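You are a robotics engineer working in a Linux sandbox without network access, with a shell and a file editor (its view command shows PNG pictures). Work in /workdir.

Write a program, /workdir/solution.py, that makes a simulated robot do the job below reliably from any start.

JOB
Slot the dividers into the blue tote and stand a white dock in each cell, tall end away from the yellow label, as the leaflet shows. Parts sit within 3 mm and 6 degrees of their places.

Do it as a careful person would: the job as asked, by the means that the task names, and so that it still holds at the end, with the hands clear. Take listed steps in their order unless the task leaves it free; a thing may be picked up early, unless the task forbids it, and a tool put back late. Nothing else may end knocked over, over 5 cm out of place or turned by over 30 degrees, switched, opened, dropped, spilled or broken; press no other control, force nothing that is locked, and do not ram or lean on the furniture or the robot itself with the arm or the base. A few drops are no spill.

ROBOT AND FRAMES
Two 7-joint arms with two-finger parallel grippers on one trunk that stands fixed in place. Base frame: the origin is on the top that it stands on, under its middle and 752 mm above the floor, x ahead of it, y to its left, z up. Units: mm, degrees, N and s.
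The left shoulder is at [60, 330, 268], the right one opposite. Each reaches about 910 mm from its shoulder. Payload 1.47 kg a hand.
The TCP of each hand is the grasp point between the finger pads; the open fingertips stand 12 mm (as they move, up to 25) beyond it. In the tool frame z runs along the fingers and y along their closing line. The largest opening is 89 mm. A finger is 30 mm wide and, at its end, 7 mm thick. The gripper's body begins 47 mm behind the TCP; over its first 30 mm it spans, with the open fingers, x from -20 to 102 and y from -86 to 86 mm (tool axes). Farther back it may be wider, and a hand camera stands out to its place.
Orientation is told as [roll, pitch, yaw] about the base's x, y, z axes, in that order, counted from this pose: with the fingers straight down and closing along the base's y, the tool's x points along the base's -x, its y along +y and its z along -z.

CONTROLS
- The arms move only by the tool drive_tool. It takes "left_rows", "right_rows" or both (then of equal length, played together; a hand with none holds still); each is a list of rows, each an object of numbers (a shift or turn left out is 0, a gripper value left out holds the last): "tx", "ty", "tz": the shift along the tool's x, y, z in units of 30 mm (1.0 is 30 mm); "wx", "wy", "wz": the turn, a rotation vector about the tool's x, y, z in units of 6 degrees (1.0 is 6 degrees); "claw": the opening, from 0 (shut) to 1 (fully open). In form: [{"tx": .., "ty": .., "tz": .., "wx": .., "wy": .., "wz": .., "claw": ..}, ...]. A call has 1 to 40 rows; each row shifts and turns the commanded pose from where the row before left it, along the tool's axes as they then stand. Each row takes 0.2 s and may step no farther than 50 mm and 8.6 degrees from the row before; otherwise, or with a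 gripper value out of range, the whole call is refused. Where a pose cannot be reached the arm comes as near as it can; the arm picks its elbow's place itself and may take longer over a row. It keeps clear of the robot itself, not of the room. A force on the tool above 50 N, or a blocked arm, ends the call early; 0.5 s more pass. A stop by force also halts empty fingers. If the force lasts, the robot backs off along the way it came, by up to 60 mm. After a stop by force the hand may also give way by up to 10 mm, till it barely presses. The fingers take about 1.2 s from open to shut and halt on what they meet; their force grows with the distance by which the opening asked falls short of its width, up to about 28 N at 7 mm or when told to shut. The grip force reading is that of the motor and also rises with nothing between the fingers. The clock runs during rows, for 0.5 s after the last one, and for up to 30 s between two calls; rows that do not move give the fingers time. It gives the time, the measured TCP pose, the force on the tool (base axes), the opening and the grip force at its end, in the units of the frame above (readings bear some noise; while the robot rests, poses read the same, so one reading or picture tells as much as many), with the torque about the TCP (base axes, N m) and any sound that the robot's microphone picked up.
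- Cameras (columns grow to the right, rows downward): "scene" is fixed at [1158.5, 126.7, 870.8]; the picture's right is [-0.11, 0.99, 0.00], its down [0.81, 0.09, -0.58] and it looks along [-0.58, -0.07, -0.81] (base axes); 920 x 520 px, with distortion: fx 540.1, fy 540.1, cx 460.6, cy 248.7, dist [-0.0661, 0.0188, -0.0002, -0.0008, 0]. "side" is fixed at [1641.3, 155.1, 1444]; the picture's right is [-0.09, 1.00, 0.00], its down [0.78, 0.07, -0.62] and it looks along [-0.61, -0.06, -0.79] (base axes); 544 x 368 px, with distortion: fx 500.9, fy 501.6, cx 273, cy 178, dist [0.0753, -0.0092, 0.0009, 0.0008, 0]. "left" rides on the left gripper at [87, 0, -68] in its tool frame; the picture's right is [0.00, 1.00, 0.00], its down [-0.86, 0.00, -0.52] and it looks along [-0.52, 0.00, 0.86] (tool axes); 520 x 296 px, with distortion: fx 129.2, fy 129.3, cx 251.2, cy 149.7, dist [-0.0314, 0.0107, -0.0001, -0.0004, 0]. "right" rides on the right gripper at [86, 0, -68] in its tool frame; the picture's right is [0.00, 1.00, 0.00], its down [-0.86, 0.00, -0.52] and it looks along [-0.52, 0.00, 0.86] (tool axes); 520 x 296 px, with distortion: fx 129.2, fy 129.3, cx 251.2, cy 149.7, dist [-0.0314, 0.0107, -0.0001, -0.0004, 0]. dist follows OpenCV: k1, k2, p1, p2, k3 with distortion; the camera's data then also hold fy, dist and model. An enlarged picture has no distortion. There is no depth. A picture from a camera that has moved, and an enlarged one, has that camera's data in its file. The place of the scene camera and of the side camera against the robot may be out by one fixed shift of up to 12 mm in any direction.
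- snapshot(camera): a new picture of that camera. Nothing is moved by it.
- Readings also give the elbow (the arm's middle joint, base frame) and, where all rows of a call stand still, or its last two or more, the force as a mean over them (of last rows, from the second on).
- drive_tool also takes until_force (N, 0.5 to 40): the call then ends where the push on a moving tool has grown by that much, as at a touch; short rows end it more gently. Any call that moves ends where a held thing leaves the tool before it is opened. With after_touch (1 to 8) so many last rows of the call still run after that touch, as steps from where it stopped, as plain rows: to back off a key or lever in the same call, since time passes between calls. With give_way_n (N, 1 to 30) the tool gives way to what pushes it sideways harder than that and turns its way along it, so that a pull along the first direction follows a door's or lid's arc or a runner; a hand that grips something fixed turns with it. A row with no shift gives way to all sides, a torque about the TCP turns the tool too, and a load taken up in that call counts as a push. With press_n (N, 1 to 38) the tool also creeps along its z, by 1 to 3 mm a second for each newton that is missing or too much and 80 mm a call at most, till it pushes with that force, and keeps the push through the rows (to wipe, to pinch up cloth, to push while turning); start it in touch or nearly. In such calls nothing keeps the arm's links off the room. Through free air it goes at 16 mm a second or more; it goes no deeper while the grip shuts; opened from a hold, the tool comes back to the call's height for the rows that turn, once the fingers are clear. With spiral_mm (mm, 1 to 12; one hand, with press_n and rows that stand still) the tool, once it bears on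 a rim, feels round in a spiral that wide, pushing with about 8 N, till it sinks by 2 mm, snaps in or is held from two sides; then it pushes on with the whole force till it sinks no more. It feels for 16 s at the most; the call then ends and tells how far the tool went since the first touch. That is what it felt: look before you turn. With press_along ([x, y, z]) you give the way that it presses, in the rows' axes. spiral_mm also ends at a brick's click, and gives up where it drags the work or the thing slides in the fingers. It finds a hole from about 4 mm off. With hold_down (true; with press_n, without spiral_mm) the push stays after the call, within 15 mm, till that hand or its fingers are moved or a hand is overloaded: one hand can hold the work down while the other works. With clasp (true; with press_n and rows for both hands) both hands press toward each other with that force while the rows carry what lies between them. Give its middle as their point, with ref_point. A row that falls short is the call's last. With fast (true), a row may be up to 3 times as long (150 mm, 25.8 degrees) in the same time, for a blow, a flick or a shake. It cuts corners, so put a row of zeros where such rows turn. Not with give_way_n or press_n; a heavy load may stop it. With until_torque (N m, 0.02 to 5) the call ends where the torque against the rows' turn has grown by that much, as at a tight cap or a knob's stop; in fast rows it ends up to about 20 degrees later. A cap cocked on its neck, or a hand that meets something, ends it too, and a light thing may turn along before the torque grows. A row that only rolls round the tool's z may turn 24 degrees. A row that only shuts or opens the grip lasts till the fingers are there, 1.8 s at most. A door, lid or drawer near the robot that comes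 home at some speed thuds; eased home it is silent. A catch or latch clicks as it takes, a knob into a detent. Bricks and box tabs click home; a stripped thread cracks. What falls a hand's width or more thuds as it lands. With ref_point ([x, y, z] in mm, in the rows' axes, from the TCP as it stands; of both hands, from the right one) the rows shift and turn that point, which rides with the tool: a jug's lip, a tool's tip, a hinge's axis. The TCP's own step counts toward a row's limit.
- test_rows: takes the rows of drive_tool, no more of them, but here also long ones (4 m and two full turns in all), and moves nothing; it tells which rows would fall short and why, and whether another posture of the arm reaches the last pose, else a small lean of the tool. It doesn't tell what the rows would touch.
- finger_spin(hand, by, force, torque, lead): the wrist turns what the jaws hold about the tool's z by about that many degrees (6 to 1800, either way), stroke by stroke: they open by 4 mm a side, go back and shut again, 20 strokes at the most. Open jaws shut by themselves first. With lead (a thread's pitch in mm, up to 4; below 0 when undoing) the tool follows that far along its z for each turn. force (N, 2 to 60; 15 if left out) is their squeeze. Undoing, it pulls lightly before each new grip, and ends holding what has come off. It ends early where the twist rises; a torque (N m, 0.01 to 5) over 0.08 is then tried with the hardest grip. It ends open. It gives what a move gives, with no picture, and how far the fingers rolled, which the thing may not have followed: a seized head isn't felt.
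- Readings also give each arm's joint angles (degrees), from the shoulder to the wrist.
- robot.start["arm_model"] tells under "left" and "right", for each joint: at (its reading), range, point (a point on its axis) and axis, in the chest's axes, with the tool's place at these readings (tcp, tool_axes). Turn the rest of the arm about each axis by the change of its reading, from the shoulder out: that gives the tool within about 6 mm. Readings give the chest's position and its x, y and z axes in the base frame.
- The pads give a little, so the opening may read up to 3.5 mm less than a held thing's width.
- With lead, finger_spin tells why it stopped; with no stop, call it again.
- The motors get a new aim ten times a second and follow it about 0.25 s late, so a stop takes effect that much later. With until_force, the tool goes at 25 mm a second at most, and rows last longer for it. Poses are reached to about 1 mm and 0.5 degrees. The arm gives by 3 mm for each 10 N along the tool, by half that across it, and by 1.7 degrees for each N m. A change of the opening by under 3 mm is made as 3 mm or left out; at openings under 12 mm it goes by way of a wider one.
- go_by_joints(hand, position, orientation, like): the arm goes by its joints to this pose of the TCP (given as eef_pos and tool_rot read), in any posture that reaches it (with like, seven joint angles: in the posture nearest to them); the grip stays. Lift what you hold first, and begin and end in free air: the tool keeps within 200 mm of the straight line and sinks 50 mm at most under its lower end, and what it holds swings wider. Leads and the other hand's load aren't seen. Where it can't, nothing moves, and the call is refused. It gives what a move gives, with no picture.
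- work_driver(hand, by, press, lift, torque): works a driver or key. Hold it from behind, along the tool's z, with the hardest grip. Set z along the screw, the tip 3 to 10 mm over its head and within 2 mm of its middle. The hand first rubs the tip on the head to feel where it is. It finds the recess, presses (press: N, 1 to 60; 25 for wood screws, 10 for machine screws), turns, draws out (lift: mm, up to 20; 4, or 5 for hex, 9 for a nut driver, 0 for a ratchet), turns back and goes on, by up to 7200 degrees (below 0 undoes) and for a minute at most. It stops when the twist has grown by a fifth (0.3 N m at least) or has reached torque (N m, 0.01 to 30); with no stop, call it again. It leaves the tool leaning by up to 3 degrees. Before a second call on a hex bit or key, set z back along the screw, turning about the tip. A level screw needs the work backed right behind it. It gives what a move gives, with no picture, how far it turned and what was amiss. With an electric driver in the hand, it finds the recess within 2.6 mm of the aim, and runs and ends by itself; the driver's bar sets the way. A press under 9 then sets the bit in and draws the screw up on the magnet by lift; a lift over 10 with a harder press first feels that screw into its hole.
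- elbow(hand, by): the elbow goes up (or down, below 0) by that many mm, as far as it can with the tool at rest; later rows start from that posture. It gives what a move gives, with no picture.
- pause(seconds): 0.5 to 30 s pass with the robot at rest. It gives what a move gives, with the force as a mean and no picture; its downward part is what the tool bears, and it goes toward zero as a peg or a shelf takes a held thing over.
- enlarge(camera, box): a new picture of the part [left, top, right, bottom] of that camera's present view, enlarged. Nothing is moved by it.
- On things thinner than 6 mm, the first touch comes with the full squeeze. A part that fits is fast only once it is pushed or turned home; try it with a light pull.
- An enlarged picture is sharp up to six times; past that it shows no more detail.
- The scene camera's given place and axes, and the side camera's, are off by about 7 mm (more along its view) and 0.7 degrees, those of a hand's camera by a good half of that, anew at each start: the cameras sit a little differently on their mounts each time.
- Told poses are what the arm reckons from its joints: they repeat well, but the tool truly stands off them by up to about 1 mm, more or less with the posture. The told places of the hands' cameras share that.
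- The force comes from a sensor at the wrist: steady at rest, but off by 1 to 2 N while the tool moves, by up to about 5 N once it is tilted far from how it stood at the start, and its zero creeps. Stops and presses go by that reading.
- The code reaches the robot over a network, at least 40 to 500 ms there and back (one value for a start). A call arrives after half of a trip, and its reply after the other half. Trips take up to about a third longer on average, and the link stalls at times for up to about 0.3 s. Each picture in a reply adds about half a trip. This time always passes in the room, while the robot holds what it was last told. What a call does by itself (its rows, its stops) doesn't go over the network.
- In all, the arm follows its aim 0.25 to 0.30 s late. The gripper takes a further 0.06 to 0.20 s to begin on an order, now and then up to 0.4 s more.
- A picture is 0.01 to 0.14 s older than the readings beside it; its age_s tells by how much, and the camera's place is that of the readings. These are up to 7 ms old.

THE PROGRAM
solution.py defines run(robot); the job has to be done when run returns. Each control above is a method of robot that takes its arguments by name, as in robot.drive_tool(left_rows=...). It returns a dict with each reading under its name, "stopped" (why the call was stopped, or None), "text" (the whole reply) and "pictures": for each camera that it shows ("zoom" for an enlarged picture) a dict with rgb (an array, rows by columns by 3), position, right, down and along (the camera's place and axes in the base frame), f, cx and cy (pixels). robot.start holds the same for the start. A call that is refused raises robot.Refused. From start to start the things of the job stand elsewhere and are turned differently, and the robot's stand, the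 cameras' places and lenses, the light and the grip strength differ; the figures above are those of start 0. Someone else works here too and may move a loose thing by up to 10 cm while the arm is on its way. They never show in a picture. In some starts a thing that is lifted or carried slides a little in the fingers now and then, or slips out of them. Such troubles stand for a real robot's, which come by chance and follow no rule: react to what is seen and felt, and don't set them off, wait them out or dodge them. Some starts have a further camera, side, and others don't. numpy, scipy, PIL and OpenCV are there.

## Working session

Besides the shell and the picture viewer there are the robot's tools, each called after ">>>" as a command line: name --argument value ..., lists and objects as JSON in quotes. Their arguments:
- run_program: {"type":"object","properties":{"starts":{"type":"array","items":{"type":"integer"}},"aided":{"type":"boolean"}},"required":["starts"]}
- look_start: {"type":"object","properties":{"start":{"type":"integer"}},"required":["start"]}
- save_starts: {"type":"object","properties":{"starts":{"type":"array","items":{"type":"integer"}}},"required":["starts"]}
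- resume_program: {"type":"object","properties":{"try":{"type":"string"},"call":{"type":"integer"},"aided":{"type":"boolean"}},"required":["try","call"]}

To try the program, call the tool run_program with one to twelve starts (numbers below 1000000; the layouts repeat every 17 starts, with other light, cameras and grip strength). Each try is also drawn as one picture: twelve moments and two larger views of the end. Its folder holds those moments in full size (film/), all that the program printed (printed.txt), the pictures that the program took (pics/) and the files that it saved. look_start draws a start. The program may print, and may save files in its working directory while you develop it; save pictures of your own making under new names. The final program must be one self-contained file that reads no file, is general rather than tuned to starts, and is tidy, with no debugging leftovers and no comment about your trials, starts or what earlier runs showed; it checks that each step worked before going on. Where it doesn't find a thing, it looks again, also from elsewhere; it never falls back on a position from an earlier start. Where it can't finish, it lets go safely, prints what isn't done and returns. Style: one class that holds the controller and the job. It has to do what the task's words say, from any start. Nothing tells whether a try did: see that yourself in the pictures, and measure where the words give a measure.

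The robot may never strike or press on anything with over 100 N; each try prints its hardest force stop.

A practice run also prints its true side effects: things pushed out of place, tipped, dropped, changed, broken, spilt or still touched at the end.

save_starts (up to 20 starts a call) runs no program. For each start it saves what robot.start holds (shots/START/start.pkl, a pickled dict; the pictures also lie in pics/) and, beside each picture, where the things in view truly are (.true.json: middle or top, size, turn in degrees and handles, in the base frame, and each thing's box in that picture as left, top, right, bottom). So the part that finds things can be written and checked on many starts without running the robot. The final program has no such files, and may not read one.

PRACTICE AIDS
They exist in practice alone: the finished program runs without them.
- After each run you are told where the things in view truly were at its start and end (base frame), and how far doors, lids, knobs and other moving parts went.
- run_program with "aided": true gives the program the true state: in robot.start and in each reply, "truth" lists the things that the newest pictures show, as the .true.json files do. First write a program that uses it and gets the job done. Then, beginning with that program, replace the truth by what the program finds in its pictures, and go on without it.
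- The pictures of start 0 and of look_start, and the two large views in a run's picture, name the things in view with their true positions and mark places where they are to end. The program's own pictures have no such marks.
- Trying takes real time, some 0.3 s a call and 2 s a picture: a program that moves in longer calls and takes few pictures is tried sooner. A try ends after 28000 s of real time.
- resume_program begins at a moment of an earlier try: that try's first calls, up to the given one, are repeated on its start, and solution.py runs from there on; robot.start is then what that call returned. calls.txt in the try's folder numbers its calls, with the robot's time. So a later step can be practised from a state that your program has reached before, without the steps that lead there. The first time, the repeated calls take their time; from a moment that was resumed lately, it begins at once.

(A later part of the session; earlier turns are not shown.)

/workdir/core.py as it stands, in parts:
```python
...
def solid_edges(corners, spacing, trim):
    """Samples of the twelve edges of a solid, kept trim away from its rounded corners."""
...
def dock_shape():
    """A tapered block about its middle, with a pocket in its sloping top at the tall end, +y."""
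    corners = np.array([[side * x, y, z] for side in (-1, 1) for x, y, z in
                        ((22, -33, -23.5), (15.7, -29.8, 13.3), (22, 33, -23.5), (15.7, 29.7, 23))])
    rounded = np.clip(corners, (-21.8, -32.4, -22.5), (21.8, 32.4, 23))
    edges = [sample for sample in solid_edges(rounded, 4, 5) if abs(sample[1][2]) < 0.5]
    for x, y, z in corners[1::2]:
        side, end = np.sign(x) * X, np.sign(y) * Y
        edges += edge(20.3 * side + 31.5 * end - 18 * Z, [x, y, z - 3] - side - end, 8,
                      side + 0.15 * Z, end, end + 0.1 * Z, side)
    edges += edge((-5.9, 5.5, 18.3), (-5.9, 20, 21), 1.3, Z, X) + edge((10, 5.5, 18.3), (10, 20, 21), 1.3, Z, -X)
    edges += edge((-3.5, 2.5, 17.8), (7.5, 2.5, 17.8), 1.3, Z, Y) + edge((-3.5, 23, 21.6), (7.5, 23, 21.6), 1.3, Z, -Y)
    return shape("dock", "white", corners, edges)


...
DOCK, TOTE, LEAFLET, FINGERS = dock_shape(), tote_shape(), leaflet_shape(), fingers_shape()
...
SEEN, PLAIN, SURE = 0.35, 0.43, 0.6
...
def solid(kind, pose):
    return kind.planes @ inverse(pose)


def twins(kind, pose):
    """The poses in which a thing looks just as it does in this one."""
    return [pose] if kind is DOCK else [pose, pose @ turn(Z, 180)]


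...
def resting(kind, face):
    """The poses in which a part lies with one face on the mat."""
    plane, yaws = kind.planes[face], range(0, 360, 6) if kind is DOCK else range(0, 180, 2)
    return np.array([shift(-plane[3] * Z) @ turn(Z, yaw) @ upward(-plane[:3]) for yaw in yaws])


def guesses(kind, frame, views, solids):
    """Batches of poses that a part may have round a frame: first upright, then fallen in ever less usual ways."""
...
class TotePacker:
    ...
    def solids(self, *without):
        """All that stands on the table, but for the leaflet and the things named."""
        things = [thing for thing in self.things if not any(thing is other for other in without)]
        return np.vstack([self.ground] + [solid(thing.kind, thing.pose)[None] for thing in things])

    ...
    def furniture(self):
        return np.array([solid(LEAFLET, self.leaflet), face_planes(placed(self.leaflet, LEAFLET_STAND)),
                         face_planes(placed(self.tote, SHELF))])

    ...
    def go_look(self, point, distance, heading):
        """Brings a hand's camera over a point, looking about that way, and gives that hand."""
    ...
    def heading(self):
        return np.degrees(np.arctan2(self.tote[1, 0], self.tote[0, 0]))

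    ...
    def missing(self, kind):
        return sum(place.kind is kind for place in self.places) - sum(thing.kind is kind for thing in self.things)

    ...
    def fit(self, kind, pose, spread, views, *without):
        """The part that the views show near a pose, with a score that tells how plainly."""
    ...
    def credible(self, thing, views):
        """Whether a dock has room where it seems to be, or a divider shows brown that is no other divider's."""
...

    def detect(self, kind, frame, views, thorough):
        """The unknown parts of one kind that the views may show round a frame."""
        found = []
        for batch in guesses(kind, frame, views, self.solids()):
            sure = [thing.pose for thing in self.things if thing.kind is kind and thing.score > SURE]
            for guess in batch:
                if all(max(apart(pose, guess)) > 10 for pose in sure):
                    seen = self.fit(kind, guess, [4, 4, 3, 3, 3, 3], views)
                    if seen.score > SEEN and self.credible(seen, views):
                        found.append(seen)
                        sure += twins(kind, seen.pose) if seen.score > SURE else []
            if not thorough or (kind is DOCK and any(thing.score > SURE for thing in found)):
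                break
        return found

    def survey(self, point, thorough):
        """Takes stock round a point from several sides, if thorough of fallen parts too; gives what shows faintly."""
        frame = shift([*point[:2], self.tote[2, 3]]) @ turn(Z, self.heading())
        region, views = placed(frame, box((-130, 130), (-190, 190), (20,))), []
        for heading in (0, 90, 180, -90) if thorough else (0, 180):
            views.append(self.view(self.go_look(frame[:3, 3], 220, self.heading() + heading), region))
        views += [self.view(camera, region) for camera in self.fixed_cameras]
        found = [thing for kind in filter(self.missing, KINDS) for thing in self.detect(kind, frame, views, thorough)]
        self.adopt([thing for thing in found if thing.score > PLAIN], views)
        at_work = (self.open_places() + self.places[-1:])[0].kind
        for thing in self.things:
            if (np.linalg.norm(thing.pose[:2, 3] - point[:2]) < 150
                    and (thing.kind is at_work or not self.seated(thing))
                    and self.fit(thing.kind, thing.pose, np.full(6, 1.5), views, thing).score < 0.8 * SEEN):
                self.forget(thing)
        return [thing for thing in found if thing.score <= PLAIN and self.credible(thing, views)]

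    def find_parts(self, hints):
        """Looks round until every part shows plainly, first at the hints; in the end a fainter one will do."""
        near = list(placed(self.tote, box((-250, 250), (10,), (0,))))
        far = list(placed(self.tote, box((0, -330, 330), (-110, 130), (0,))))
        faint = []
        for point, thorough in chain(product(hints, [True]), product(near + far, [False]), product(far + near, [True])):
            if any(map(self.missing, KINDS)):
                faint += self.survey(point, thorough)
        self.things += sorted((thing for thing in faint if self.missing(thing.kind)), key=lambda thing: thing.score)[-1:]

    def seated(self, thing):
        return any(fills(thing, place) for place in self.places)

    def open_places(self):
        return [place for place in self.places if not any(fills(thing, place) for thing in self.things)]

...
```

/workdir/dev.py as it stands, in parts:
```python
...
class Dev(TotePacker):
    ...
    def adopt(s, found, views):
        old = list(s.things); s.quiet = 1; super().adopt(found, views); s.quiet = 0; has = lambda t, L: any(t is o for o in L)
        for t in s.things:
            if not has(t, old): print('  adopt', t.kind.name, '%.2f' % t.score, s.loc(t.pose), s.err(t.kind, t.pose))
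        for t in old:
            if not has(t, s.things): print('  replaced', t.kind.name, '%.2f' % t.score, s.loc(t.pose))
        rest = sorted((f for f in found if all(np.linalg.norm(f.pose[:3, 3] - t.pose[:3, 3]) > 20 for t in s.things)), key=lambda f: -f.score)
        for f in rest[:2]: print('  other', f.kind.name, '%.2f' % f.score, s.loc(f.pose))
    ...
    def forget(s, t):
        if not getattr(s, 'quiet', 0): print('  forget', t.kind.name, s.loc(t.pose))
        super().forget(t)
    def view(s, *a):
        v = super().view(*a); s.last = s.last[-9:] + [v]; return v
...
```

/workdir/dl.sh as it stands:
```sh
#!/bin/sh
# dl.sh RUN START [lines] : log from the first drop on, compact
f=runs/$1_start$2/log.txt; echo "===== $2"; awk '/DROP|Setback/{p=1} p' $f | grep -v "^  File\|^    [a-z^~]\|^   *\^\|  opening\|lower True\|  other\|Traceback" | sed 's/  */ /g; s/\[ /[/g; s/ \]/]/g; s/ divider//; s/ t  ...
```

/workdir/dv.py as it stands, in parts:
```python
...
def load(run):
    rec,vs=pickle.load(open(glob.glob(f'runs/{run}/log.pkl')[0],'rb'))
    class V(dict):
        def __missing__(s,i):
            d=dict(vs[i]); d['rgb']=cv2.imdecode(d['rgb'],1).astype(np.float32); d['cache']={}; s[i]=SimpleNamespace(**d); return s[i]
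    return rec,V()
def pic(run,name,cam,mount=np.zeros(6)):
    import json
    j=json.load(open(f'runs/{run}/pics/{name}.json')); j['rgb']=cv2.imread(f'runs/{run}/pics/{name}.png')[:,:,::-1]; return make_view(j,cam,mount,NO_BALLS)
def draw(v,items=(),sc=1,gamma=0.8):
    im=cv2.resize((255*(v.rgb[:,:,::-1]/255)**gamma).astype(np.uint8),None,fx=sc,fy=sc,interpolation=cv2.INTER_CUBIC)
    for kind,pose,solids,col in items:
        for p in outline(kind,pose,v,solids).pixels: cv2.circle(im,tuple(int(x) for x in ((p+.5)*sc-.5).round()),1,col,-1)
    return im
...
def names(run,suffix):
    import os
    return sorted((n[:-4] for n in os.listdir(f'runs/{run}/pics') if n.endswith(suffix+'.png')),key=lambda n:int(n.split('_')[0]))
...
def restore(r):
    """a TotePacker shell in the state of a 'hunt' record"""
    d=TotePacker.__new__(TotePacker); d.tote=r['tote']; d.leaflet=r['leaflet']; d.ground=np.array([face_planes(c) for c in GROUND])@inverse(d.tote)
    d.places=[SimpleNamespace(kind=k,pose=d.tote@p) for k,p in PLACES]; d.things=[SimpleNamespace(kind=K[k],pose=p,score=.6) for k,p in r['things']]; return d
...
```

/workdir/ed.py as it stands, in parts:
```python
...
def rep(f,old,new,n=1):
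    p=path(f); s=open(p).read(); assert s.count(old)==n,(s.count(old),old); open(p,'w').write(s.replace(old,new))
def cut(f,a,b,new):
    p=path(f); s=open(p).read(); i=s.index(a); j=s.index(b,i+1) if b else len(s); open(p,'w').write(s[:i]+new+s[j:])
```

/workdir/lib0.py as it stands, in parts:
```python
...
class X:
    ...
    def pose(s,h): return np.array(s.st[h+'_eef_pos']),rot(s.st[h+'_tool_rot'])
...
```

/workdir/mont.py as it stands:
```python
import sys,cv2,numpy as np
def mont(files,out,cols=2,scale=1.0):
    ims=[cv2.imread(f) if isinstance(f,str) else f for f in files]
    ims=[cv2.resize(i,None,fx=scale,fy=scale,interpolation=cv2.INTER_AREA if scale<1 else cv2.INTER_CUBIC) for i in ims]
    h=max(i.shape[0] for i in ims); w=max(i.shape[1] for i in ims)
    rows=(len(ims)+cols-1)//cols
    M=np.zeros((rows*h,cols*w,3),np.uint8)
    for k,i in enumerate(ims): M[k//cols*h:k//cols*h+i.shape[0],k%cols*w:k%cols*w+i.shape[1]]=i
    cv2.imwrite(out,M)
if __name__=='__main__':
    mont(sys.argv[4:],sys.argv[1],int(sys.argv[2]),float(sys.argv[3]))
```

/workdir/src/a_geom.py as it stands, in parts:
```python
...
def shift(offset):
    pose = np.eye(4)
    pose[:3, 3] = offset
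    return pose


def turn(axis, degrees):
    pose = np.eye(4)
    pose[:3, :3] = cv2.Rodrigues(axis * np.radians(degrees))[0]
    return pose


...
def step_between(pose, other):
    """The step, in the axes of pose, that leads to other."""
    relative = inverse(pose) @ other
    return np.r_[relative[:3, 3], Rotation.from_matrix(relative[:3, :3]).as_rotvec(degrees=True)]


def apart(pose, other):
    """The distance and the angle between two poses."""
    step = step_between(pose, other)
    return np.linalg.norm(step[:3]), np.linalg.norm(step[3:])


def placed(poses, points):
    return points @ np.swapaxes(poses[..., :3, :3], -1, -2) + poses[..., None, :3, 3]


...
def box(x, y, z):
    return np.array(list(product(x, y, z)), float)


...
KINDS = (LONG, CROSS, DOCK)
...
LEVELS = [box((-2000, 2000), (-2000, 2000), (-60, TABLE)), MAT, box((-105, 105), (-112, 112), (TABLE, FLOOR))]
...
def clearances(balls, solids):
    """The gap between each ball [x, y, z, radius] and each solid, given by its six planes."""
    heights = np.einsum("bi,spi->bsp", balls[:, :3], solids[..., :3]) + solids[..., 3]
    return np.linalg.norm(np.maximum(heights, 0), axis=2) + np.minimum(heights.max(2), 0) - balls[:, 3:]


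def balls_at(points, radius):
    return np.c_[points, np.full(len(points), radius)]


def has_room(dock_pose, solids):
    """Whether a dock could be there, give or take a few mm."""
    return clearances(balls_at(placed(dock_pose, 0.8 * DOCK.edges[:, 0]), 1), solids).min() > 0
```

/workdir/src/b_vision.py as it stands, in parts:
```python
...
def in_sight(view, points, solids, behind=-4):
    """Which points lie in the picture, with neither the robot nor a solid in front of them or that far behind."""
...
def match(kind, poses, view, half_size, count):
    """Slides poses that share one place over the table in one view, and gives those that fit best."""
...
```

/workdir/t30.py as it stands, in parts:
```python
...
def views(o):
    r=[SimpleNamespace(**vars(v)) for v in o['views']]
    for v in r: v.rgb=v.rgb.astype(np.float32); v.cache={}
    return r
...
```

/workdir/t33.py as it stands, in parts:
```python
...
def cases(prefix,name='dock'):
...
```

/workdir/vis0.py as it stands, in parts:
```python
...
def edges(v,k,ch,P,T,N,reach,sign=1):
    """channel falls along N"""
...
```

```bash
cd /workdir && cat dev.py; echo ------; cat t40.py; echo ------; cat dv.py; echo -----; cat ed.py; cat build.sh; ls
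```

```text
# ================= DEV ONLY
import sys, pickle, time, traceback, resource
np.set_printoptions(precision=1, suppress=True, linewidth=200)
DROPS, MAX_SURVEYS = [(.7,.3),(0.3,.5)], 6
def slim(v):
    d = dict(vars(v)); d['cache'] = {}; d['rgb'] = cv2.imencode('.png', v.rgb.astype(np.uint8))[1]; return d
class Dev(TotePacker):
    def __init__(s, robot):
        s.rec = []; s.n = 0; s.t0 = time.time(); s.depth = 0; s.vs = {}
        s.last = []; s.surveys = 0; s.fresh = True; s.random = np.random.default_rng(int(robot.start['pictures']['scene']['rgb'].sum()))
        s.rates = DROPS and DROPS[s.random.integers(len(DROPS))]; super().__init__(robot)
    def loc(s, p): return step_between(s.tote, p) if s.tote is not None else step_between(np.eye(4), p)
    def call(s, control, **a):
        s.n += 1
        try: r = super().call(control, **a)
        except s.robot.Refused as e:
            print('REFUSED', s.n, control, e); raise
        if r.get('stopped'): print('  stop', s.n, control, r['stopped'][:60], *[np.array(s.readings[h + '_wrist_force']) for h in HANDS if h + '_rows' in a])
        if control == 'go_by_joints':
            d = s.joints(a['hand']) - a['like']
            if np.abs(d).max() > 16: print('  like off', s.n, np.array(a['like']), d)
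        return r
    def err(s, kind, pose):
        T = [t for t in s.readings.get('truth') or [] if kind.name in t['name']]
        if not T: return ''
        t = min(T, key=lambda t: np.linalg.norm(t['centre'] - pose[:3, 3]))
        y = np.degrees(np.arctan2(pose[1, 0], pose[0, 0])); m = 360 if kind is DOCK else 180
        return 'ERR %s yaw %.1f tilt %.0f/%s' % ((pose[:3, 3] - t['centre']) @ s.tote[:3, :3], (y - t['yaw'] + m / 2) % m - m / 2, np.degrees(np.arccos(np.clip(pose[2, 2], -1, 1))), t['tilt'])
    def keep(s, views):
        for v in views:
            if not hasattr(v, 'id'): v.id = len(s.vs); s.vs[v.id] = slim(v)
        return [v.id for v in views]
    def fit(s, kind, pose, spread, views, *without):
        r = super().fit(kind, pose, spread, views, *without); who = [f.name for f in traceback.extract_stack() if f.name in ('pick', 'put', 'line_up', 'survey', 'inspect')][-1]
        s.rec.append(dict(who=who, n=s.n, kind=kind.name, pose=pose, spread=spread, views=s.keep(views), solids=s.solids(*without).astype(np.float32), out=r.pose, score=r.score, truth=s.readings.get('truth'), tote=s.tote))
        if who == 'line_up': print('  fit', len(s.rec) - 1, who, kind.name, '%.2f' % r.score, 'moved', step_between(pose, r.pose), s.err(kind, r.pose))
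        return r
    def anchor(s, view, kind, pose, spread, *a):
        if kind is FINGERS: view.fingers = 1
        p = view.pose; r = super().anchor(view, kind, pose, spread, *a); d = step_between(pose, view.pose @ inverse(p) @ pose)
        if r < .45 or spread[0] > 2 or np.abs(d[:2]).max() > 1.8: print('    anchor', view.camera, kind.name, d, '%.2f' % r, s.keep([view]))
        return r
    def adopt(s, found, views):
        old = list(s.things); s.quiet = 1; super().adopt(found, views); s.quiet = 0; has = lambda t, L: any(t is o for o in L)
        for t in s.things:
            if not has(t, old): print('  adopt', t.kind.name, '%.2f' % t.score, s.loc(t.pose), s.err(t.kind, t.pose))
        for t in old:
            if not has(t, s.things): print('  replaced', t.kind.name, '%.2f' % t.score, s.loc(t.pose))
        rest = sorted((f for f in found if all(np.linalg.norm(f.pose[:3, 3] - t.pose[:3, 3]) > 20 for t in s.things)), key=lambda f: -f.score)
        for f in rest[:2]: print('  other', f.kind.name, '%.2f' % f.score, s.loc(f.pose))
    def recognise(s, thing, spread, views):
        n = len(s.rec); r = super().recognise(thing, spread, views); i = max(range(n, len(s.rec)), key=lambda i: s.rec[i]['score'])
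        print('  fit', i, s.rec[i]['who'], r.kind.name, '%.2f' % r.score, 'alt %.2f' % min(q['score'] for q in s.rec[n:]), 'moved', step_between(thing.pose, r.pose), s.err(r.kind, r.pose)); return r
    def forget(s, t):
        if not getattr(s, 'quiet', 0): print('  forget', t.kind.name, s.loc(t.pose))
        super().forget(t)
    def view(s, *a):
        v = super().view(*a); s.last = s.last[-9:] + [v]; return v
    def survey(s, point, fallen):
        s.surveys += 1; assert s.surveys <= MAX_SURVEYS
        print('SURVEY', s.n, s.loc(shift(point))[:3], fallen, 'real %.0f' % (time.time() - s.t0)); s.last = []; r = super().survey(point, fallen)
        T = [t for t in s.readings.get('truth') or [] if all(np.linalg.norm(t['centre'] - o.pose[:3, 3]) > 6 for o in s.things)]
        if len(T) < 4: print('  LOST', len(s.rec), [(t['name'][:5], s.loc(shift(t['centre']) @ turn(Z, t['yaw']))[[0, 1, 2, 5]].round().tolist(), t['tilt']) for t in T])
        s.rec.append(dict(who='hunt', kind='', score=0, point=point, fallen=fallen, views=s.keep([v for v in s.last if not hasattr(v, 'fingers')]), things=[(t.kind.name, t.pose) for t in s.things], lost=T, truth=s.readings.get('truth'), tote=s.tote, leaflet=s.leaflet))
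        return r
    def put(s, p):
        if DROPS and any(p.thing is t for t in s.first) and s.random.random() < s.rates[p.thing.kind is DOCK] and s.fresh:
            a = s.joints(p.hand); s.travel(p.hand, a + s.random.uniform(0.05, .85) * (p.leaving.above - a)); s.fresh = False
            w = unit((p.target - s.tool(p.hand))[:3, 3] * [1, 1, 0]) @ s.tool(p.hand)[:3, :3] * .9; print('  DROP', s.n)
            s.call('drive_tool', **{p.hand + '_rows': [dict(tx=w[0], ty=w[1], tz=w[2], claw=min(1, (s.opening(p.hand) + 20) / WIDEST))] * 3}); s.set_jaws(p.hand, 0); s.check_load()
        super().put(p); s.surveys = 0; s.fresh = s.seated(p.thing); print('  SEATED' if s.fresh else '  UNSEATED', s.loc(p.thing.pose))
    def find_workplace(s):
        super().find_workplace(); print('TOTE', step_between(np.eye(4), s.tote), 'leaflet', s.loc(s.leaflet), s.mounts)
    def move_leaflet(s, g):
        print('LEAFLET', s.n, s.loc(s.leaflet), '->', s.loc(g)); super().move_leaflet(g); print('  now', s.n, s.loc(s.leaflet))
    def pick(s, p):
        s.first = getattr(s, 'first', list(s.things))
        print('PICK', s.n, p.thing.kind.name, p.hand, 'cost %.1f %.1f %.1f' % (p.hold.cost, p.taking.cost, p.leaving.cost), s.loc(p.thing.pose), '->', s.loc(p.target)[[0, 1, 2, 5]], 'lean %.0f' % np.degrees(np.arccos(-(p.thing.pose @ p.hold.start)[2, 2] * .999999)), 'w', p.hold.width, 't', s.readings['t'], 'real %.0f' % (time.time() - s.t0), 'cpu %.0f' % time.process_time(), 'rss', resource.getrusage(0).ru_maxrss // 1000)
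        super().pick(p); print('  opening', s.opening(p.hand))
    def lower(s):
        l = s.load; r = super().lower(); target = l.target; print('  lower', r, (s.tool(l.hand) - target @ l.grip)[:3, 3] @ s.tote[:3, :3], 'opening', s.opening(l.hand), np.array(s.readings[l.hand + '_wrist_force'])); return r
def run(robot):
    sys.stdout = open('log.txt', 'w', buffering=1); d = Dev(robot); print('LIMITS', [resource.getrlimit(k) for k in (resource.RLIMIT_AS, resource.RLIMIT_CPU, resource.RLIMIT_DATA)])
    try: d.run()
    except Exception: traceback.print_exc(file=sys.stdout)
    print('END calls', d.n, 't', d.readings['t'], 'real %.0f' % (time.time() - d.t0), 'cpu %.0f' % time.process_time(), 'rss', resource.getrusage(0).ru_maxrss // 1000)
    pickle.dump((d.rec, d.vs), open('log.pkl', 'wb')); sys.stdout.close(); sys.stdout = sys.__stdout__
------
"""lying docks: t40.py RUNS"""
from t33 import *
from multiprocessing import Pool
def tilt(p): return np.degrees(np.arccos(np.clip(p[2,2],-1,1)))
def job(a):
    run,i=a; rec,V=load(run); r=rec[i]; views=[V[k] for k in r['views']]; L=[t for t in r['lost'] if 'dock' in t['name']]; d=restore(r); t=time.time()
    frame=shift([*r['point'][:2],d.tote[2,3]])@turn(Z,d.heading()); g=guesses(DOCK,frame,views,d.solids()); next(g); f=[d.fit(DOCK,p,[4,4,3,3,3,3],views) for p in next(g)]; f.sort(key=lambda t:-t.score)
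    b=f[0]; T=min(L,key=lambda t:np.linalg.norm(t['centre']-b.pose[:3,3])); c=np.array(T['centre']); alt=[x for x in f if corner_gap(DOCK,b.pose,x.pose)>12]
    print(run[4:],i,step_between(frame,shift(c))[:3].round(),'best %.2f alt %.2f'%(b.score,alt[0].score if alt else 0),d.credible(b,views),b.pose[:3,3]-c,'tilt %.0f/%d'%(tilt(b.pose),T['tilt']),'%.0fs'%(time.time()-t),flush=True)
    return [crop(v,c,[(DOCK,b.pose,d.solids(),(0,0,255))],55,150) for v in views[:5]]
if __name__=='__main__':
    A=[(run,i) for p in sys.argv[1].split(',') for run,i,r,views,L in cases(p) if any(t['tilt']>75 for t in L)]
    with Pool(2) as p: ims=sum(p.map(job,A,1),[])
    mont(ims[:40],'v/a.png',10,1)
------
"""offline helpers for dev logs"""
from core import *
import pickle,sys,glob,time
from mont import mont
np.set_printoptions(precision=1,suppress=True,linewidth=200)
K={k.name:k for k in (DOCK,LONG,CROSS,TOTE)}
def load(run):
    rec,vs=pickle.load(open(glob.glob(f'runs/{run}/log.pkl')[0],'rb'))
    class V(dict):
        def __missing__(s,i):
            d=dict(vs[i]); d['rgb']=cv2.imdecode(d['rgb'],1).astype(np.float32); d['cache']={}; s[i]=SimpleNamespace(**d); return s[i]
    return rec,V()
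def pic(run,name,cam,mount=np.zeros(6)):
    import json
    j=json.load(open(f'runs/{run}/pics/{name}.json')); j['rgb']=cv2.imread(f'runs/{run}/pics/{name}.png')[:,:,::-1]; return make_view(j,cam,mount,NO_BALLS)
def draw(v,items=(),sc=1,gamma=0.8):
    im=cv2.resize((255*(v.rgb[:,:,::-1]/255)**gamma).astype(np.uint8),None,fx=sc,fy=sc,interpolation=cv2.INTER_CUBIC)
    for kind,pose,solids,col in items:
        for p in outline(kind,pose,v,solids).pixels: cv2.circle(im,tuple(int(x) for x in ((p+.5)*sc-.5).round()),1,col,-1)
    return im
def show(rec,V,ids,cols=3,w=520,out='v/a.png',only=None):
    ims=[]
    for i in ids:
        r=rec[i]
        for k in r['views'][:only]: ims.append(draw(V[k],[(K[r['kind']],r['out'],r['solids'],(0,0,255))],w/V[k].rgb.shape[1])[:int(w*.6)])
    mont(ims,out,cols,1)
def true_tote(rec):
    T=np.array([t['centre'] for t in rec[0]['truth'] if 'divider' in t['name']]); A=np.array([[-240,64],[-240,102],[-240,140],[240,64],[240,102.]])
    a,b=(A-A.mean(0))@[1,1j],(T[:,:2]-T[:,:2].mean(0))@[1,1j]; F=turn(Z,np.degrees(np.angle((b*a.conj()).sum()))); F[:3,3]=T.mean(0)-F[:3,:3]@np.r_[A.mean(0),17]; return F
def names(run,suffix):
    import os
    return sorted((n[:-4] for n in os.listdir(f'runs/{run}/pics') if n.endswith(suffix+'.png')),key=lambda n:int(n.split('_')[0]))
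def runs(prefix): return sorted((p[5:] for p in glob.glob(f'runs/{prefix}_*')),key=lambda p:int(p.split('start')[1]))
def crop(v,point,items=(),size=70,px=210):
    c=project(v,np.array(point)); r=size*v.focal[0]/((point-v.pose[:3,3])@v.pose[:3,2]); k=px/2/r
    w=SimpleNamespace(**vars(v)); w.rgb=np.clip(cv2.warpAffine(v.rgb,np.array([[k,0,px/2-k*c[0]],[0,k,px/2-k*c[1]]]),(px,px),flags=cv2.INTER_CUBIC),0,255); w.focal=v.focal*k; w.centre=(v.centre-c)*k+px/2
    return draw(w,items,gamma=1)
def restore(r):
    """a TotePacker shell in the state of a 'hunt' record"""
    d=TotePacker.__new__(TotePacker); d.tote=r['tote']; d.leaflet=r['leaflet']; d.ground=np.array([face_planes(c) for c in GROUND])@inverse(d.tote)
    d.places=[SimpleNamespace(kind=k,pose=d.tote@p) for k,p in PLACES]; d.things=[SimpleNamespace(kind=K[k],pose=p,score=.6) for k,p in r['things']]; return d
if __name__=='__main__':
    rec,V=load(sys.argv[1]); show(rec,V,[int(i) for i in sys.argv[3:]],int(sys.argv[2]))
def final_tote(T,F):
    """frame from the five seated dividers"""
    P=[]
    for t in T:
        if 'divider' in t['name']:
            q=(inverse(F)@np.r_[t['centre'],1])[:3]; pl=min((p[:3,3] for k,p in PLACES if k.name in t['name']),key=lambda p:np.linalg.norm(p-q))
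            if np.linalg.norm(pl-q)<5: P.append(q-pl)
    return F@shift(np.mean(P,0)) if len(P)==5 else None
-----
"""tiny edit helper: rep(file, old, new), cut(file, start_marker, end_marker, new)"""
def path(f): import glob; return glob.glob(f'/workdir/src/{f}_*.py')[0] if len(f)==1 else f
def rep(f,old,new,n=1):
    p=path(f); s=open(p).read(); assert s.count(old)==n,(s.count(old),old); open(p,'w').write(s.replace(old,new))
def cut(f,a,b,new):
    p=path(f); s=open(p).read(); i=s.index(a); j=s.index(b,i+1) if b else len(s); open(p,'w').write(s[:i]+new+s[j:])
#!/bin/sh
# build.sh [extra files...] : core.py = all parts; solution.py = core + extras (dev.py for logging)
cd /workdir; cat src/*.py > core.py; cat core.py "$@" > solution.py; python3 -c "import solution"
base0.py
build.sh
cal0.py
cal3.npy
cal8.pkl
core.py
dev.py
dg.py
dl.sh
docks.pkl
dv.py
e1.py
e2.py
e3.py
e4.py
ed.py
ev.py
kin0.py
layouts.pkl
lg.py
lib0.py
lm.py
m1.py
m2.py
m3.py
mont.py
pics
runs
shots
sim.py
simall.sh
solution.py
src
start0
t1.py
t10.py
t11.py
t12.py
t13.py
t14.py
t15.py
t16.py
t17.py
t18.py
t19.py
t2.py
t20.py
t21.py
t22.py
t23.py
t24.py
t25.py
t26.py
t27.py
t28.py
t29.py
t3.py
t30.py
t31.py
t32.py
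t33.py
t34.py
t35.py
t36.py
t37.py
t38.py
t39.py
t4.py
t40.py
t5.py
t6.py
t7.py
t8.py
t9.py
t9b.py
t9c.py
tt.py
v
vis0.py
x1.py
x2.py
x3.py
```

```bash
cd /workdir && cat t33.py | head -30; python3 - <<'E'
from ed import *
rep('a','''    edges = [sample for sample in solid_edges(rounded, 4, 5) if abs(sample[1][2]) < 0.5]
    for x, y, z in corners[1::2]:''','''    edges = [sample for sample in solid_edges(rounded, 4, 5) if abs(sample[1][2]) < 0.5]
    for sample in edges:
        sample[4] = sample[4] * (sample[4][2] > 0)  # The underside is as dark as the mat, so it never counts as seen.
    for x, y, z in corners[1::2]:''')
E
./build.sh dev.py; python3 -c "
from core import *
np.set_printoptions(precision=2,suppress=True)
print(np.unique(DOCK.edges[:,4].round(2),axis=0))"; rm -f v/a.png; OMP_NUM_THREADS=1 python3 t40.py 017,022,023
```

```text
from dv import *
def cases(prefix,name='dock'):
    for run in runs(prefix):
        try: rec,V=load(run)
        except Exception: continue
        done=set()
        for i,r in enumerate(rec):
            if r['who']=='hunt' and len(r['views'])>4:
                L=[t for t in r['lost'] if name in t['name']]; key=tuple(tuple(t['centre']) for t in L)
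                if L and key not in done: done.add(key); yield run,i,r,[V[k] for k in r['views']],L
def blobs(d,point,views):
    pitch=3; xs,ys=(np.arange(-240,240,pitch)+c for c in point[:2]); grid=np.dstack([*np.meshgrid(xs,ys),np.full((len(ys),len(xs)),d.tote[2,3]+42)]); maps=[]
    for v in views[:4]:
        flat=np.log(sample(cv2.GaussianBlur(channel(v,'white'),(0,0),1),project(v,grid)).clip(0)+60).astype(np.float32)
        maps.append(cv2.morphologyEx(cv2.GaussianBlur(flat,(0,0),1),cv2.MORPH_TOPHAT,cv2.getStructuringElement(cv2.MORPH_ELLIPSE,(19,19))))
    return grid,maps
if __name__=='__main__':
  ims=[]
  for run,i,r,views,L in cases('017'):
    d=restore(r); print(run,i,[(step_between(d.tote,shift(t['centre']))[:3],t['tilt']) for t in L],np.linalg.norm((L[0]['centre']-r['point'])[:2])); grid,maps=blobs(d,r['point'],views)
    a=np.mean([sample(v.rgb,project(v,grid)) for v in views[:4]],0)[:,:,::-1].astype(np.uint8); m=cv2.GaussianBlur(np.min(maps,0),(0,0),4)
    b=cv2.applyColorMap((m*500).clip(0,255).astype(np.uint8),cv2.COLORMAP_TURBO); c=((L[0]['centre'][:2]-grid[0,0,:2])/3).astype(int); cv2.drawMarker(b,tuple(c.tolist()),(255,255,255),0,5)
    ims+=[cv2.resize(x,None,fx=2,fy=2) for x in (a,b)]
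  mont(ims[::2]+ims[1::2],'v/a.png',len(ims)//2,1)
[[ 0.   -1.    0.1 ]
 [-0.   -0.16  0.99]
 [ 0.    0.    0.  ]
 [ 0.    1.    0.1 ]]
start207 149 [-87. -22.  19.] best 0.71 alt 0.58 False [-1.2 -0.7 -0.3] tilt 99/99 8s
start15 187 [-88.  34.  23.] best 0.67 alt 0.53 True [ 0.2 -0.5  0.9] tilt 78/81 10s
start209 1032 [40.  9. 18.] best 0.65 alt 0.50 True [0.5 0.5 0.3] tilt 99/99 8s
start210 322 [109.  29.  19.] best 0.65 alt 0.47 True [-0.5  0.5 -0.8] tilt 99/99 9s
start212 396 [-137.   35.   19.] best 0.71 alt 0.58 True [ 2.5 -0.1 -0.7] tilt 99/99 8s
start215 429 [-95.  58.  19.] best 0.54 alt 0.50 False [ -9.2  16.  -13. ] tilt 102/99 8s
```

View /workdir/v/a.png

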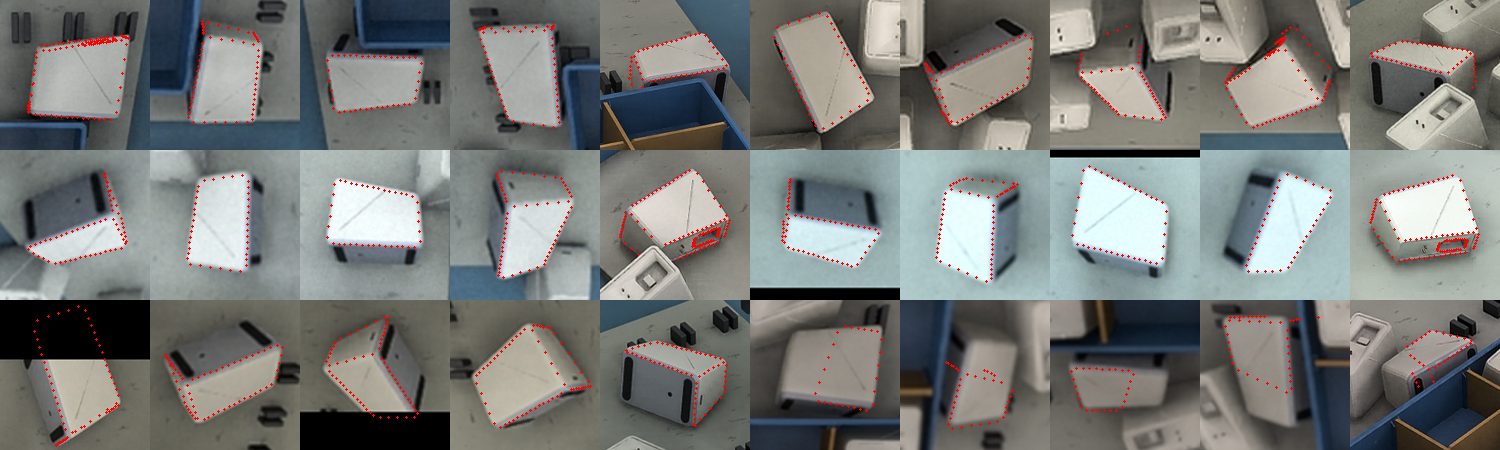

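```bash
cd /workdir && cat > t41.py <<'E'
from t40 import *
for run,i in [(r,i) for p in ('017','022','023') for r,i,rr,v,L in cases(p) if (r[4:],i) in (('start207',149),('start215',429))]:
    rec,V=load(run); r=rec[i]; views=[V[k] for k in r['views']]; d=restore(r); T=[t for t in r['lost'] if 'dock' in t['name']]
    print(run,[(step_between(d.tote,shift(t['centre']))[:3],t['yaw'],t['tilt']) for t in T])
    t=max(T,key=lambda t:t['tilt']); c=np.array(t['centre']); S=d.solids()
    P=[shift(c)@turn(Z,y)@turn(Y,s*99) for y in range(0,360,20) for s in (1,-1)]
    b=max((d.fit(DOCK,p,[3,3,3,6,6,6],views) for p in P),key=lambda t:t.score); print('true',b.score,step_between(d.tote,b.pose))
    cl=clearances(balls_at(placed(b.pose, 0.8 * DOCK.edges[:, 0]), 1), np.vstack([S,d.furniture()])).min(0); print(len(d.ground),len(S),[(k,round(x,1)) for k,x in enumerate(cl) if x<3])
    frame=shift([*r['point'][:2],d.tote[2,3]])@turn(Z,d.heading())
    for face in (0,1):
        for v in views[:2]:
            M=match(DOCK,frame@resting(DOCK,face),v,220,12); print(face,[(k,np.round(apart(m,b.pose)),has_room(m,S)) for k,m in enumerate(M) if apart(m,b.pose)[0]<25])
E
OMP_NUM_THREADS=1 python3 t41.py
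```

```text
022_start207 [(array([-227.2,  -55.1,   18.6]), 115.0, 99), (array([-249.1,    2. ,   23.6]), -4.0, 0)]
true 0.7085203059609926 [-228.5  -55.7   18.3  -55.5  -86.8  -48.7]
17 33 [(1, np.float64(2.5)), (29, np.float64(-0.2))]
0 [(0, array([3., 1.]), np.False_)]
0 [(0, array([1., 1.]), np.False_)]
1 [(4, array([  3., 163.]), np.False_)]
1 [(3, array([  3., 180.]), np.True_)]
023_start215 [(array([-177.5,   -1.9,   23.8]), 60.0, 0), (array([-134.7,   28.5,   18.8]), -139.0, 99), (array([-208.1,  -93.6,   30.8]), -164.0, 95)]
true 0.7038827858347388 [-135.    29.9   18.3   -2.9  -98.6   -3.2]
17 33 [(1, np.float64(2.4)), (8, np.float64(2.1)), (21, np.float64(-2.5))]
0 [(0, array([3., 1.]), np.False_)]
0 [(0, array([3., 1.]), np.False_)]
1 [(3, array([  3., 163.]), np.False_)]
1 [(3, array([  5., 163.]), np.False_)]
```

```bash
cd /workdir && python3 - <<'E'
from ed import *
cut('f','    def detect(','    def find_parts(','''    def detect(self, kind, frame, views, thorough):
        """The unknown parts of one kind that the views may show round a frame."""
        found, sure = [], [thing.pose for thing in self.things if thing.kind is kind and thing.score > SURE]
        for batch in guesses(kind, frame, views, self.solids()):
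            for guess in batch:
                if all(max(apart(pose, guess)) > 10 for pose in sure):
                    seen = self.fit(kind, guess, [4, 4, 3, 3, 3, 3], views)
                    if seen.score > SEEN and self.credible(seen, views):
                        found.append(seen)
                        sure += twins(kind, seen.pose) if seen.score > SURE else []
            spots = {tuple(np.round(thing.pose[:2, 3] / 40)) for thing in found if thing.score > SURE}
            if not thorough or (kind is DOCK and len(spots) >= self.missing(kind)):
                break
        return found

    def survey(self, point, thorough):
        """Takes stock round a point from several sides, if thorough of fallen parts too; gives what shows faintly."""
        frame = shift([*point[:2], self.tote[2, 3]]) @ turn(Z, self.heading())
        region, views = placed(frame, box((-130, 130), (-190, 190), (20,))), []
        for heading in (0, 90, 180, -90) if thorough else (0, 180):
            views.append(self.view(self.go_look(frame[:3, 3], 220, self.heading() + heading), region))
        views += [self.view(camera, region) for camera in self.fixed_cameras]
        return self.take_stock(frame, views, thorough)

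    def take_stock(self, frame, views, thorough):
        def plainness(thing):
            return self.fit(thing.kind, thing.pose, np.full(6, 1.5), views, thing).score

        near = [thing for thing in self.things if apart(frame, thing.pose)[0] < (190 if thorough else 150)]
        for thing in near:
            if not self.seated(thing) and plainness(thing) < 0.85 * thing.score:
                self.forget(thing)
        found = [thing for kind in filter(self.missing, KINDS) for thing in self.detect(kind, frame, views, thorough)]
        self.adopt([thing for thing in found if thing.score > PLAIN], views)
        at_work = (self.open_places() + self.places[-1:])[0].kind
        for thing in near:
            if thing.kind is at_work and self.seated(thing) and plainness(thing) < 0.8 * SEEN:
                self.forget(thing)
        return [thing for thing in found if thing.score <= PLAIN and self.credible(thing, views)]

''')
E
./build.sh dev.py; sh dl.sh 023 208 60 | cut -c1-200; grep -n "SURVEY 241" -A14 runs/023_start211/log.txt | cut -c1-220
```

```text
===== 208
Setback: a long slipped out.
SURVEY 113 [-251.6 64. 68.2] True real 158
 adopt long 0.72 [-239.3 63.5 16.9 0. -0. 0.1] ERR [0.9 -0.2 1.2] yaw -0.3 tilt 0/0
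 LOST 160 []
PICK 127 long left cost -2.0 0.0 0.0 [-239.3 63.5 16.9 0. -0. 0.1] -> [-51.4 0. 21. 90.] lean 0 w 2.4
 fit 161 pick long 0.59 alt 0.59 moved [-0.5 0. 0.1 -0. 0. -0.] ERR [0.4 -0.1 1.3] yaw -0.3 tilt 0/0
 fit 162 line_up long 0.77 moved [-0.7 -0.2 -1. -0.1 0.1 -0.1] ERR [-0.1 -0.7 0.1] yaw -0.5 tilt 0/0
 fit 163 line_up long 0.76 moved [-0.1 0.5 0.1 -0.1 0. 0.] ERR [0.4 -0.3 -0.1] yaw -0.5 tilt 0/0
 fit 164 put long 0.73 alt 0.73 moved [-0.9 -0.5 -0.1 0. 0. 0.1] ERR [0.2 -0.8 1.2] yaw -0.2 tilt 0/0
 SEATED [-50.9 -0.9 20.9 -0. 0. 90.1]
PICK 154 cross left cost -2.0 0.0 0.0 [240.3 102.2 17. 0. 0. 0.] -> [0. 36.7 21. 0.] lean 0 w 2.4
 fit 165 pick cross 0.56 alt 0.56 moved [1.6 -0.1 0. -0. -0. 0.] ERR [2.1 -0.3 1.3] yaw -0.3 tilt 0/180
 fit 166 line_up cross 0.63 moved [-1.3 -0.4 -0.4 -0.2 -0.2 -0.1] ERR [0.5 0.4 0.3] yaw -0.4 tilt 0/180
 fit 167 line_up cross 0.61 moved [-0.1 0.1 0.1 -0.1 -0. 0.] ERR [0.1 -0. 0.3] yaw -0.4 tilt 0/180
 fit 168 line_up cross 0.64 moved [0.2 0. 0.1 -0. -0. -0.] ERR [0.6 -0.6 0.1] yaw -0.4 tilt 0/179
 fit 169 put cross 0.66 alt 0.66 moved [2.7 -0.1 -0. 0. -0. 0.3] ERR [3.1 -1. 1.2] yaw -0.0 tilt 0/180
 SEATED [2.7 36.6 21. 0. -0. 0.3]
PICK 187 cross left cost -2.0 0.0 0.0 [240.1 64.2 17. 0. -0. 0.] -> [0. -36.7 21. 0.] lean 0 w 2.4
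 fit 170 pick cross 0.56 alt 0.56 moved [1.5 -0. 0. 0. 0. 0.] ERR [2.1 0.1 1.3] yaw -0.2 tilt 0/180
 DROP 196
 forget cross [241.6 64.2 17. 0. -0. 0.1]
Setback: a cross slipped out.
SURVEY 198 [73.8 -8.7 112.6] True real 351
 adopt cross 0.85 [161.5 -8.8 45.1 94. -1.1 2.7] ERR [0.4 0.2 0.3] yaw -0.4 tilt 94/84
 LOST 219 [('white', [266.0, -24.0, 23.0, -5.0], 0)]
PICK 212 cross left cost -1.4 5.0 0.0 [161.5 -8.8 45.1 94. -1.1 2.7] -> [0. 0. 40.6 -0.] lean 5 w 34
 fit 220 pick cross 0.79 alt 0.79 moved [0.6 -0. 0.1 -0. 0. -0.] ERR [1. 0. 0.3] yaw -0.4 tilt 94/84
 stop 219 drive_tool stopped in row 2 (left hand): the held thing left the tool; [0.2 -0.2 1.8]
 forget cross [162.1 -8.9 45.1 94. -1.1 2.7]
Setback: a cross could not be gripped.
SURVEY 221 [132.5 -17.5 136.5] True real 436
 adopt cross 0.85 [163.4 -23. 43.8 93.6 0.2 2.2] ERR [-0.1 -0.4 1.1] yaw 0.1 tilt 94/85
 forget dock [242.8 -3.5 23.5 -0. 0. -3.5]
 LOST 271 [('white', [266.0, -24.0, 23.0, -5.0], 0)]
SURVEY 235 [-250. 10. 0.] False real 548
 LOST 285 [('white', [266.0, -24.0, 23.0, -5.0], 0)]
SURVEY 244 [250. 10. 0.] False real 576
 LOST 303 [('white', [266.0, -24.0, 23.0, -5.0], 0)]
SURVEY 253 [0. -110. 0.] False real 591
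 LOST 337 [('white', [266.0, -24.0, 23.0, -5.0], 0)]
SURVEY 261 [0. 130. -0.] False real 607
 LOST 371 [('white', [266.0, -24.0, 23.0, -5.0], 0)]
 ~~~~~^^
 ~~~~~~~~~~~^^^^^^^^^^^^^^^^^
AssertionError
END calls 269
95:SURVEY 241 [ 84.5 -41.  130.9] True real 540
96-  adopt cross divider 0.81 [-0.8 38.3 21.  -0.   0.  -0.5] ERR [-0.4  0.5  1.1] yaw -0.9 tilt 0/180
97-  other cross divider 0.82 [ 60.8 -44.   38.1  88.8  -1.    1.2]
98-  other cross divider 0.82 [ 60.8 -44.   38.1  88.8  -1.    1.2]
99-  LOST 279 [('cross', [62.0, -43.0, 40.0, 0.0], 90)]
100-Setback: no cross divider can be taken.
101-SURVEY 255 [ 84.9 -50.7 220.2] True real 630
102-  adopt dock 0.62 [322.7 -91.8  23.5  -0.   -0.    4.9] ERR [ 1.2 -3.3 -0.3] yaw 0.4 tilt 0/0
103-  adopt dock 0.61 [168.1 -90.8  23.5  -0.   -0.    2. ] ERR [ 0.6 -1.1 -0.4] yaw 0.5 tilt 0/0
104-  adopt dock 0.59 [244.9 -91.3  23.5  -0.   -0.    3.6] ERR [ 1.5 -1.9 -0.4] yaw 0.1 tilt 0/0
105-  adopt dock 0.56 [-168.8   -2.4   23.5   -0.     0.     2.1] ERR [-1.3  1.2 -0.4] yaw -2.4 tilt 0/0
106-  adopt dock 0.55 [168.7  -2.4  23.5  -0.   -0.    3.7] ERR [ 0.5 -1.2 -0.4] yaw 0.3 tilt 0/0
107-  adopt dock 0.50 [243.7  -3.9  23.5   0.   -0.   -2.3] ERR [ 0.3 -2.4 -0.3] yaw -0.8 tilt 0/0
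108-SURVEY 270 [-250.   10.    0.] False real 660
109-  adopt dock 0.69 [-247.2  -92.    23.5   -0.     0.    -0.6] ERR [-1.1 -0.3 -0.4] yaw -0.1 tilt 0/0
```

```bash
cd /workdir && ls runs/023_start211/pics | head -8; cat t38.py | head -20; cat > t42.py <<'E'
from dv import *
def shell(run,r):
    d=restore(r); d.lenses={}
    for c in ('left','right','scene','side'):
        n=names(run,'_'+c)
        if n: d.lenses[c]=pic(run,n[0],c)
    return d
if __name__=='__main__':
    run='023_start211'; rec,V=load(run); r=rec[279]; views=[V[k] for k in r['views']]; d=shell(run,r)
    for t in d.things:
        if t.kind is not DOCK: print(t.kind.name,step_between(d.tote,t.pose))
    dup=d.things.pop(); print(d.credible(dup,views))
    others = np.array([solid(o.kind, o.pose) for o in d.things if o.kind is not DOCK]); points=placed(dup.pose, box(np.linspace(-90, 90, 12), (0,), (-6, 6)))
    for v in views: print(v.camera,in_sight(v, points, d.solids()[len(LEVELS):]).sum(), (in_sight(v, points, d.solids()[len(LEVELS):])&in_sight(v, points, others, 1000)).sum())
    run='023_start208'; rec,V=load(run)
    for i in (271,303):
        r=rec[i]; views=[V[k] for k in r['views']]; d=shell(run,r); t=r['lost'][0]; b=d.fit(DOCK,shift(t['centre'])@turn(Z,t['yaw']),[2,2,2,2,2,2],views); print(b.score,step_between(d.tote,b.pose))
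        cl=clearances(balls_at(placed(b.pose, 0.8 * DOCK.edges[:, 0]), 1), np.vstack([d.solids(),d.furniture()])).min(0); print([(k,round(x,1),d.things[k-17].kind.name,step_between(d.tote,d.things[k-17].pose)) for k,x in enumerate(cl) if x<1])
E
OMP_NUM_THREADS=1 python3 t42.py
```

```text
000_left.json
000_left.png
000_right.json
000_right.png
000_scene.json
000_scene.png
000_side.json
000_side.png
"""follow_tote on logged views: false alarms and recovery from a shifted prior"""
from dv import *
from multiprocessing import Pool
def job(run):
    rec,V=load(run); M={}; out=[]; rnd=np.random.default_rng(0)
    for r in rec:
        if r['who']=='hunt':
            for k in r['views']: M[V[k].camera]=inverse(V[k].told)@V[k].pose
    for i,r in enumerate(rec):
        if r['who']=='hunt' or r['who'] in('line_up','put') and (i%8==0 or '201' in run):
            vs=[V[k] for k in r['views']]
            if any(v.camera not in M for v in vs): continue
            for v in vs: v.pose=v.told@M[v.camera]
            d=restore(r); b=score(TOTE,d.tote,vs,NO_SOLIDS); b3=score(TOTE,d.tote@shift([4,0,0]),vs,NO_SOLIDS); d.follow_tote(vs); a=step_between(r['tote'],d.tote); ref=d.tote
            if np.abs(a).max()>.01: print(run,i,r['who'],'moved',a[[0,1,5]])
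            if r['who']!='hunt':
                d.tote=ref@motion([*rnd.uniform(-20,20,2),0,0,0,rnd.uniform(-6,6)]); d.follow_tote(vs); out.append((corner_gap(TOTE,ref,d.tote),b,b3))
            V.clear()
    return out
with Pool(2) as p: A=np.array(sum(p.map(job,runs('018')+runs('022'),1),[]))
long divider [ 0.1 -0.4 20.9 -0.   0.  90. ]
long divider [51.7 -0.8 20.9 -0.   0.  89.7]
cross divider [ 1.8 36.5 21.  -0.  -0.  -0.1]
long divider [-50.7  -0.3  20.9   0.   -0.  -90.2]
cross divider [-0.8 38.3 21.  -0.   0.  -0.5]
True
left 0 0
left 0 0
left 0 0
left 11 9
scene 0 0
side 0 0
0.5801408122533214 [265.2 -24.   23.5  -0.   -0.   -6.3]
[]
0.638987796965063 [265.4 -23.8  23.5  -0.    0.   -6.4]
[]
```

```bash
cd /workdir && cat > t43.py <<'E'
from t42 import *
run='023_start208'; rec,V=load(run)
for r in rec[286:303]: print(r['kind'],'%.2f'%r['score'],step_between(r['tote'],r['pose'])[[0,1,5]],step_between(r['tote'],r['out'])[[0,1,5]])
r=rec[303]; views=[V[k] for k in r['views']]; d=shell(run,r); frame=shift([*r['point'][:2],d.tote[2,3]])@turn(Z,d.heading())
for v in views[:2]: print([step_between(d.tote,m)[[0,1,5]].round().tolist() for m in match(DOCK,frame@resting(DOCK,4),v,220,14)])
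mont([draw(v,[(t.kind,t.pose,d.solids(t),(0,0,255)) for t in d.things]) for v in views[:2]],'v/a.png',2,1)
E
rm -f v/a.png; OMP_NUM_THREADS=1 python3 t43.py
```

```text
dock 0.45 [ 168.7   22.3 -174. ] [ 168.    22.6 -175.7]
dock 0.25 [168.7  22.3   6. ] [165.6  12.4   6. ]
dock 0.38 [171.3 -67.3 174. ] [170.9 -67.3 178.8]
dock 0.22 [171.3 -67.3  -6. ] [169.3 -65.3  -8. ]
dock 0.30 [ 321.9   21.1 -174. ] [ 321.5   22.3 -174.4]
dock 0.33 [321.9  21.1   6. ] [319.6   5.7   0.8]
dock 0.42 [ 165.9   22.6 -162. ] [ 166.4   22.4 -169. ]
dock 0.34 [165.9  22.6  18. ] [166.9   5.8   6.1]
dock 0.37 [ 165.7  -66.8 -162. ] [ 162.7  -65.7 -161.1]
dock 0.21 [165.7 -66.8  18. ] [162.3 -67.3  11.7]
dock 0.78 [ 337.7 -115.  -144. ] [ 343.1 -128.4 -138.7]
dock 0.39 [ 337.7 -115.    36. ] [ 342.1 -127.    39.7]
dock 0.73 [319.8  -3.5  -0.3] [319.7  -3.5  -0.3]
dock 0.68 [ 229.6 -100.9  -11.1] [ 229.6 -100.7  -11.1]
dock 0.72 [167.5  -3.7   2. ] [167.5  -3.3   1.8]
dock 0.65 [166.7 -91.6  -0.1] [166.8 -91.4  -0. ]
cross divider 0.84 [163.4 -23.    2.2] [163.5 -22.9   2.1]
[[166.0, -92.0, 0.0], [344.0, -128.0, -138.0], [320.0, -4.0, 0.0], [229.0, -102.0, -12.0], [169.0, -3.0, 12.0], [169.0, 22.0, -174.0], [171.0, -67.0, 174.0], [322.0, 21.0, -174.0], [359.0, -149.0, 42.0], [266.0, -24.0, -6.0], [333.0, -116.0, -144.0], [246.0, -96.0, 66.0], [237.0, -77.0, 168.0], [364.0, -134.0, 138.0]]
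[[321.0, -3.0, 0.0], [229.0, -102.0, -12.0], [166.0, -92.0, 0.0], [345.0, -130.0, -138.0], [166.0, 23.0, -162.0], [166.0, -67.0, -162.0], [338.0, -115.0, -144.0], [167.0, -3.0, 0.0], [359.0, -149.0, 36.0], [266.0, -24.0, -6.0], [325.0, 21.0, -180.0], [233.0, -75.0, -168.0], [181.0, 11.0, 96.0], [173.0, 57.0, -84.0]]
```

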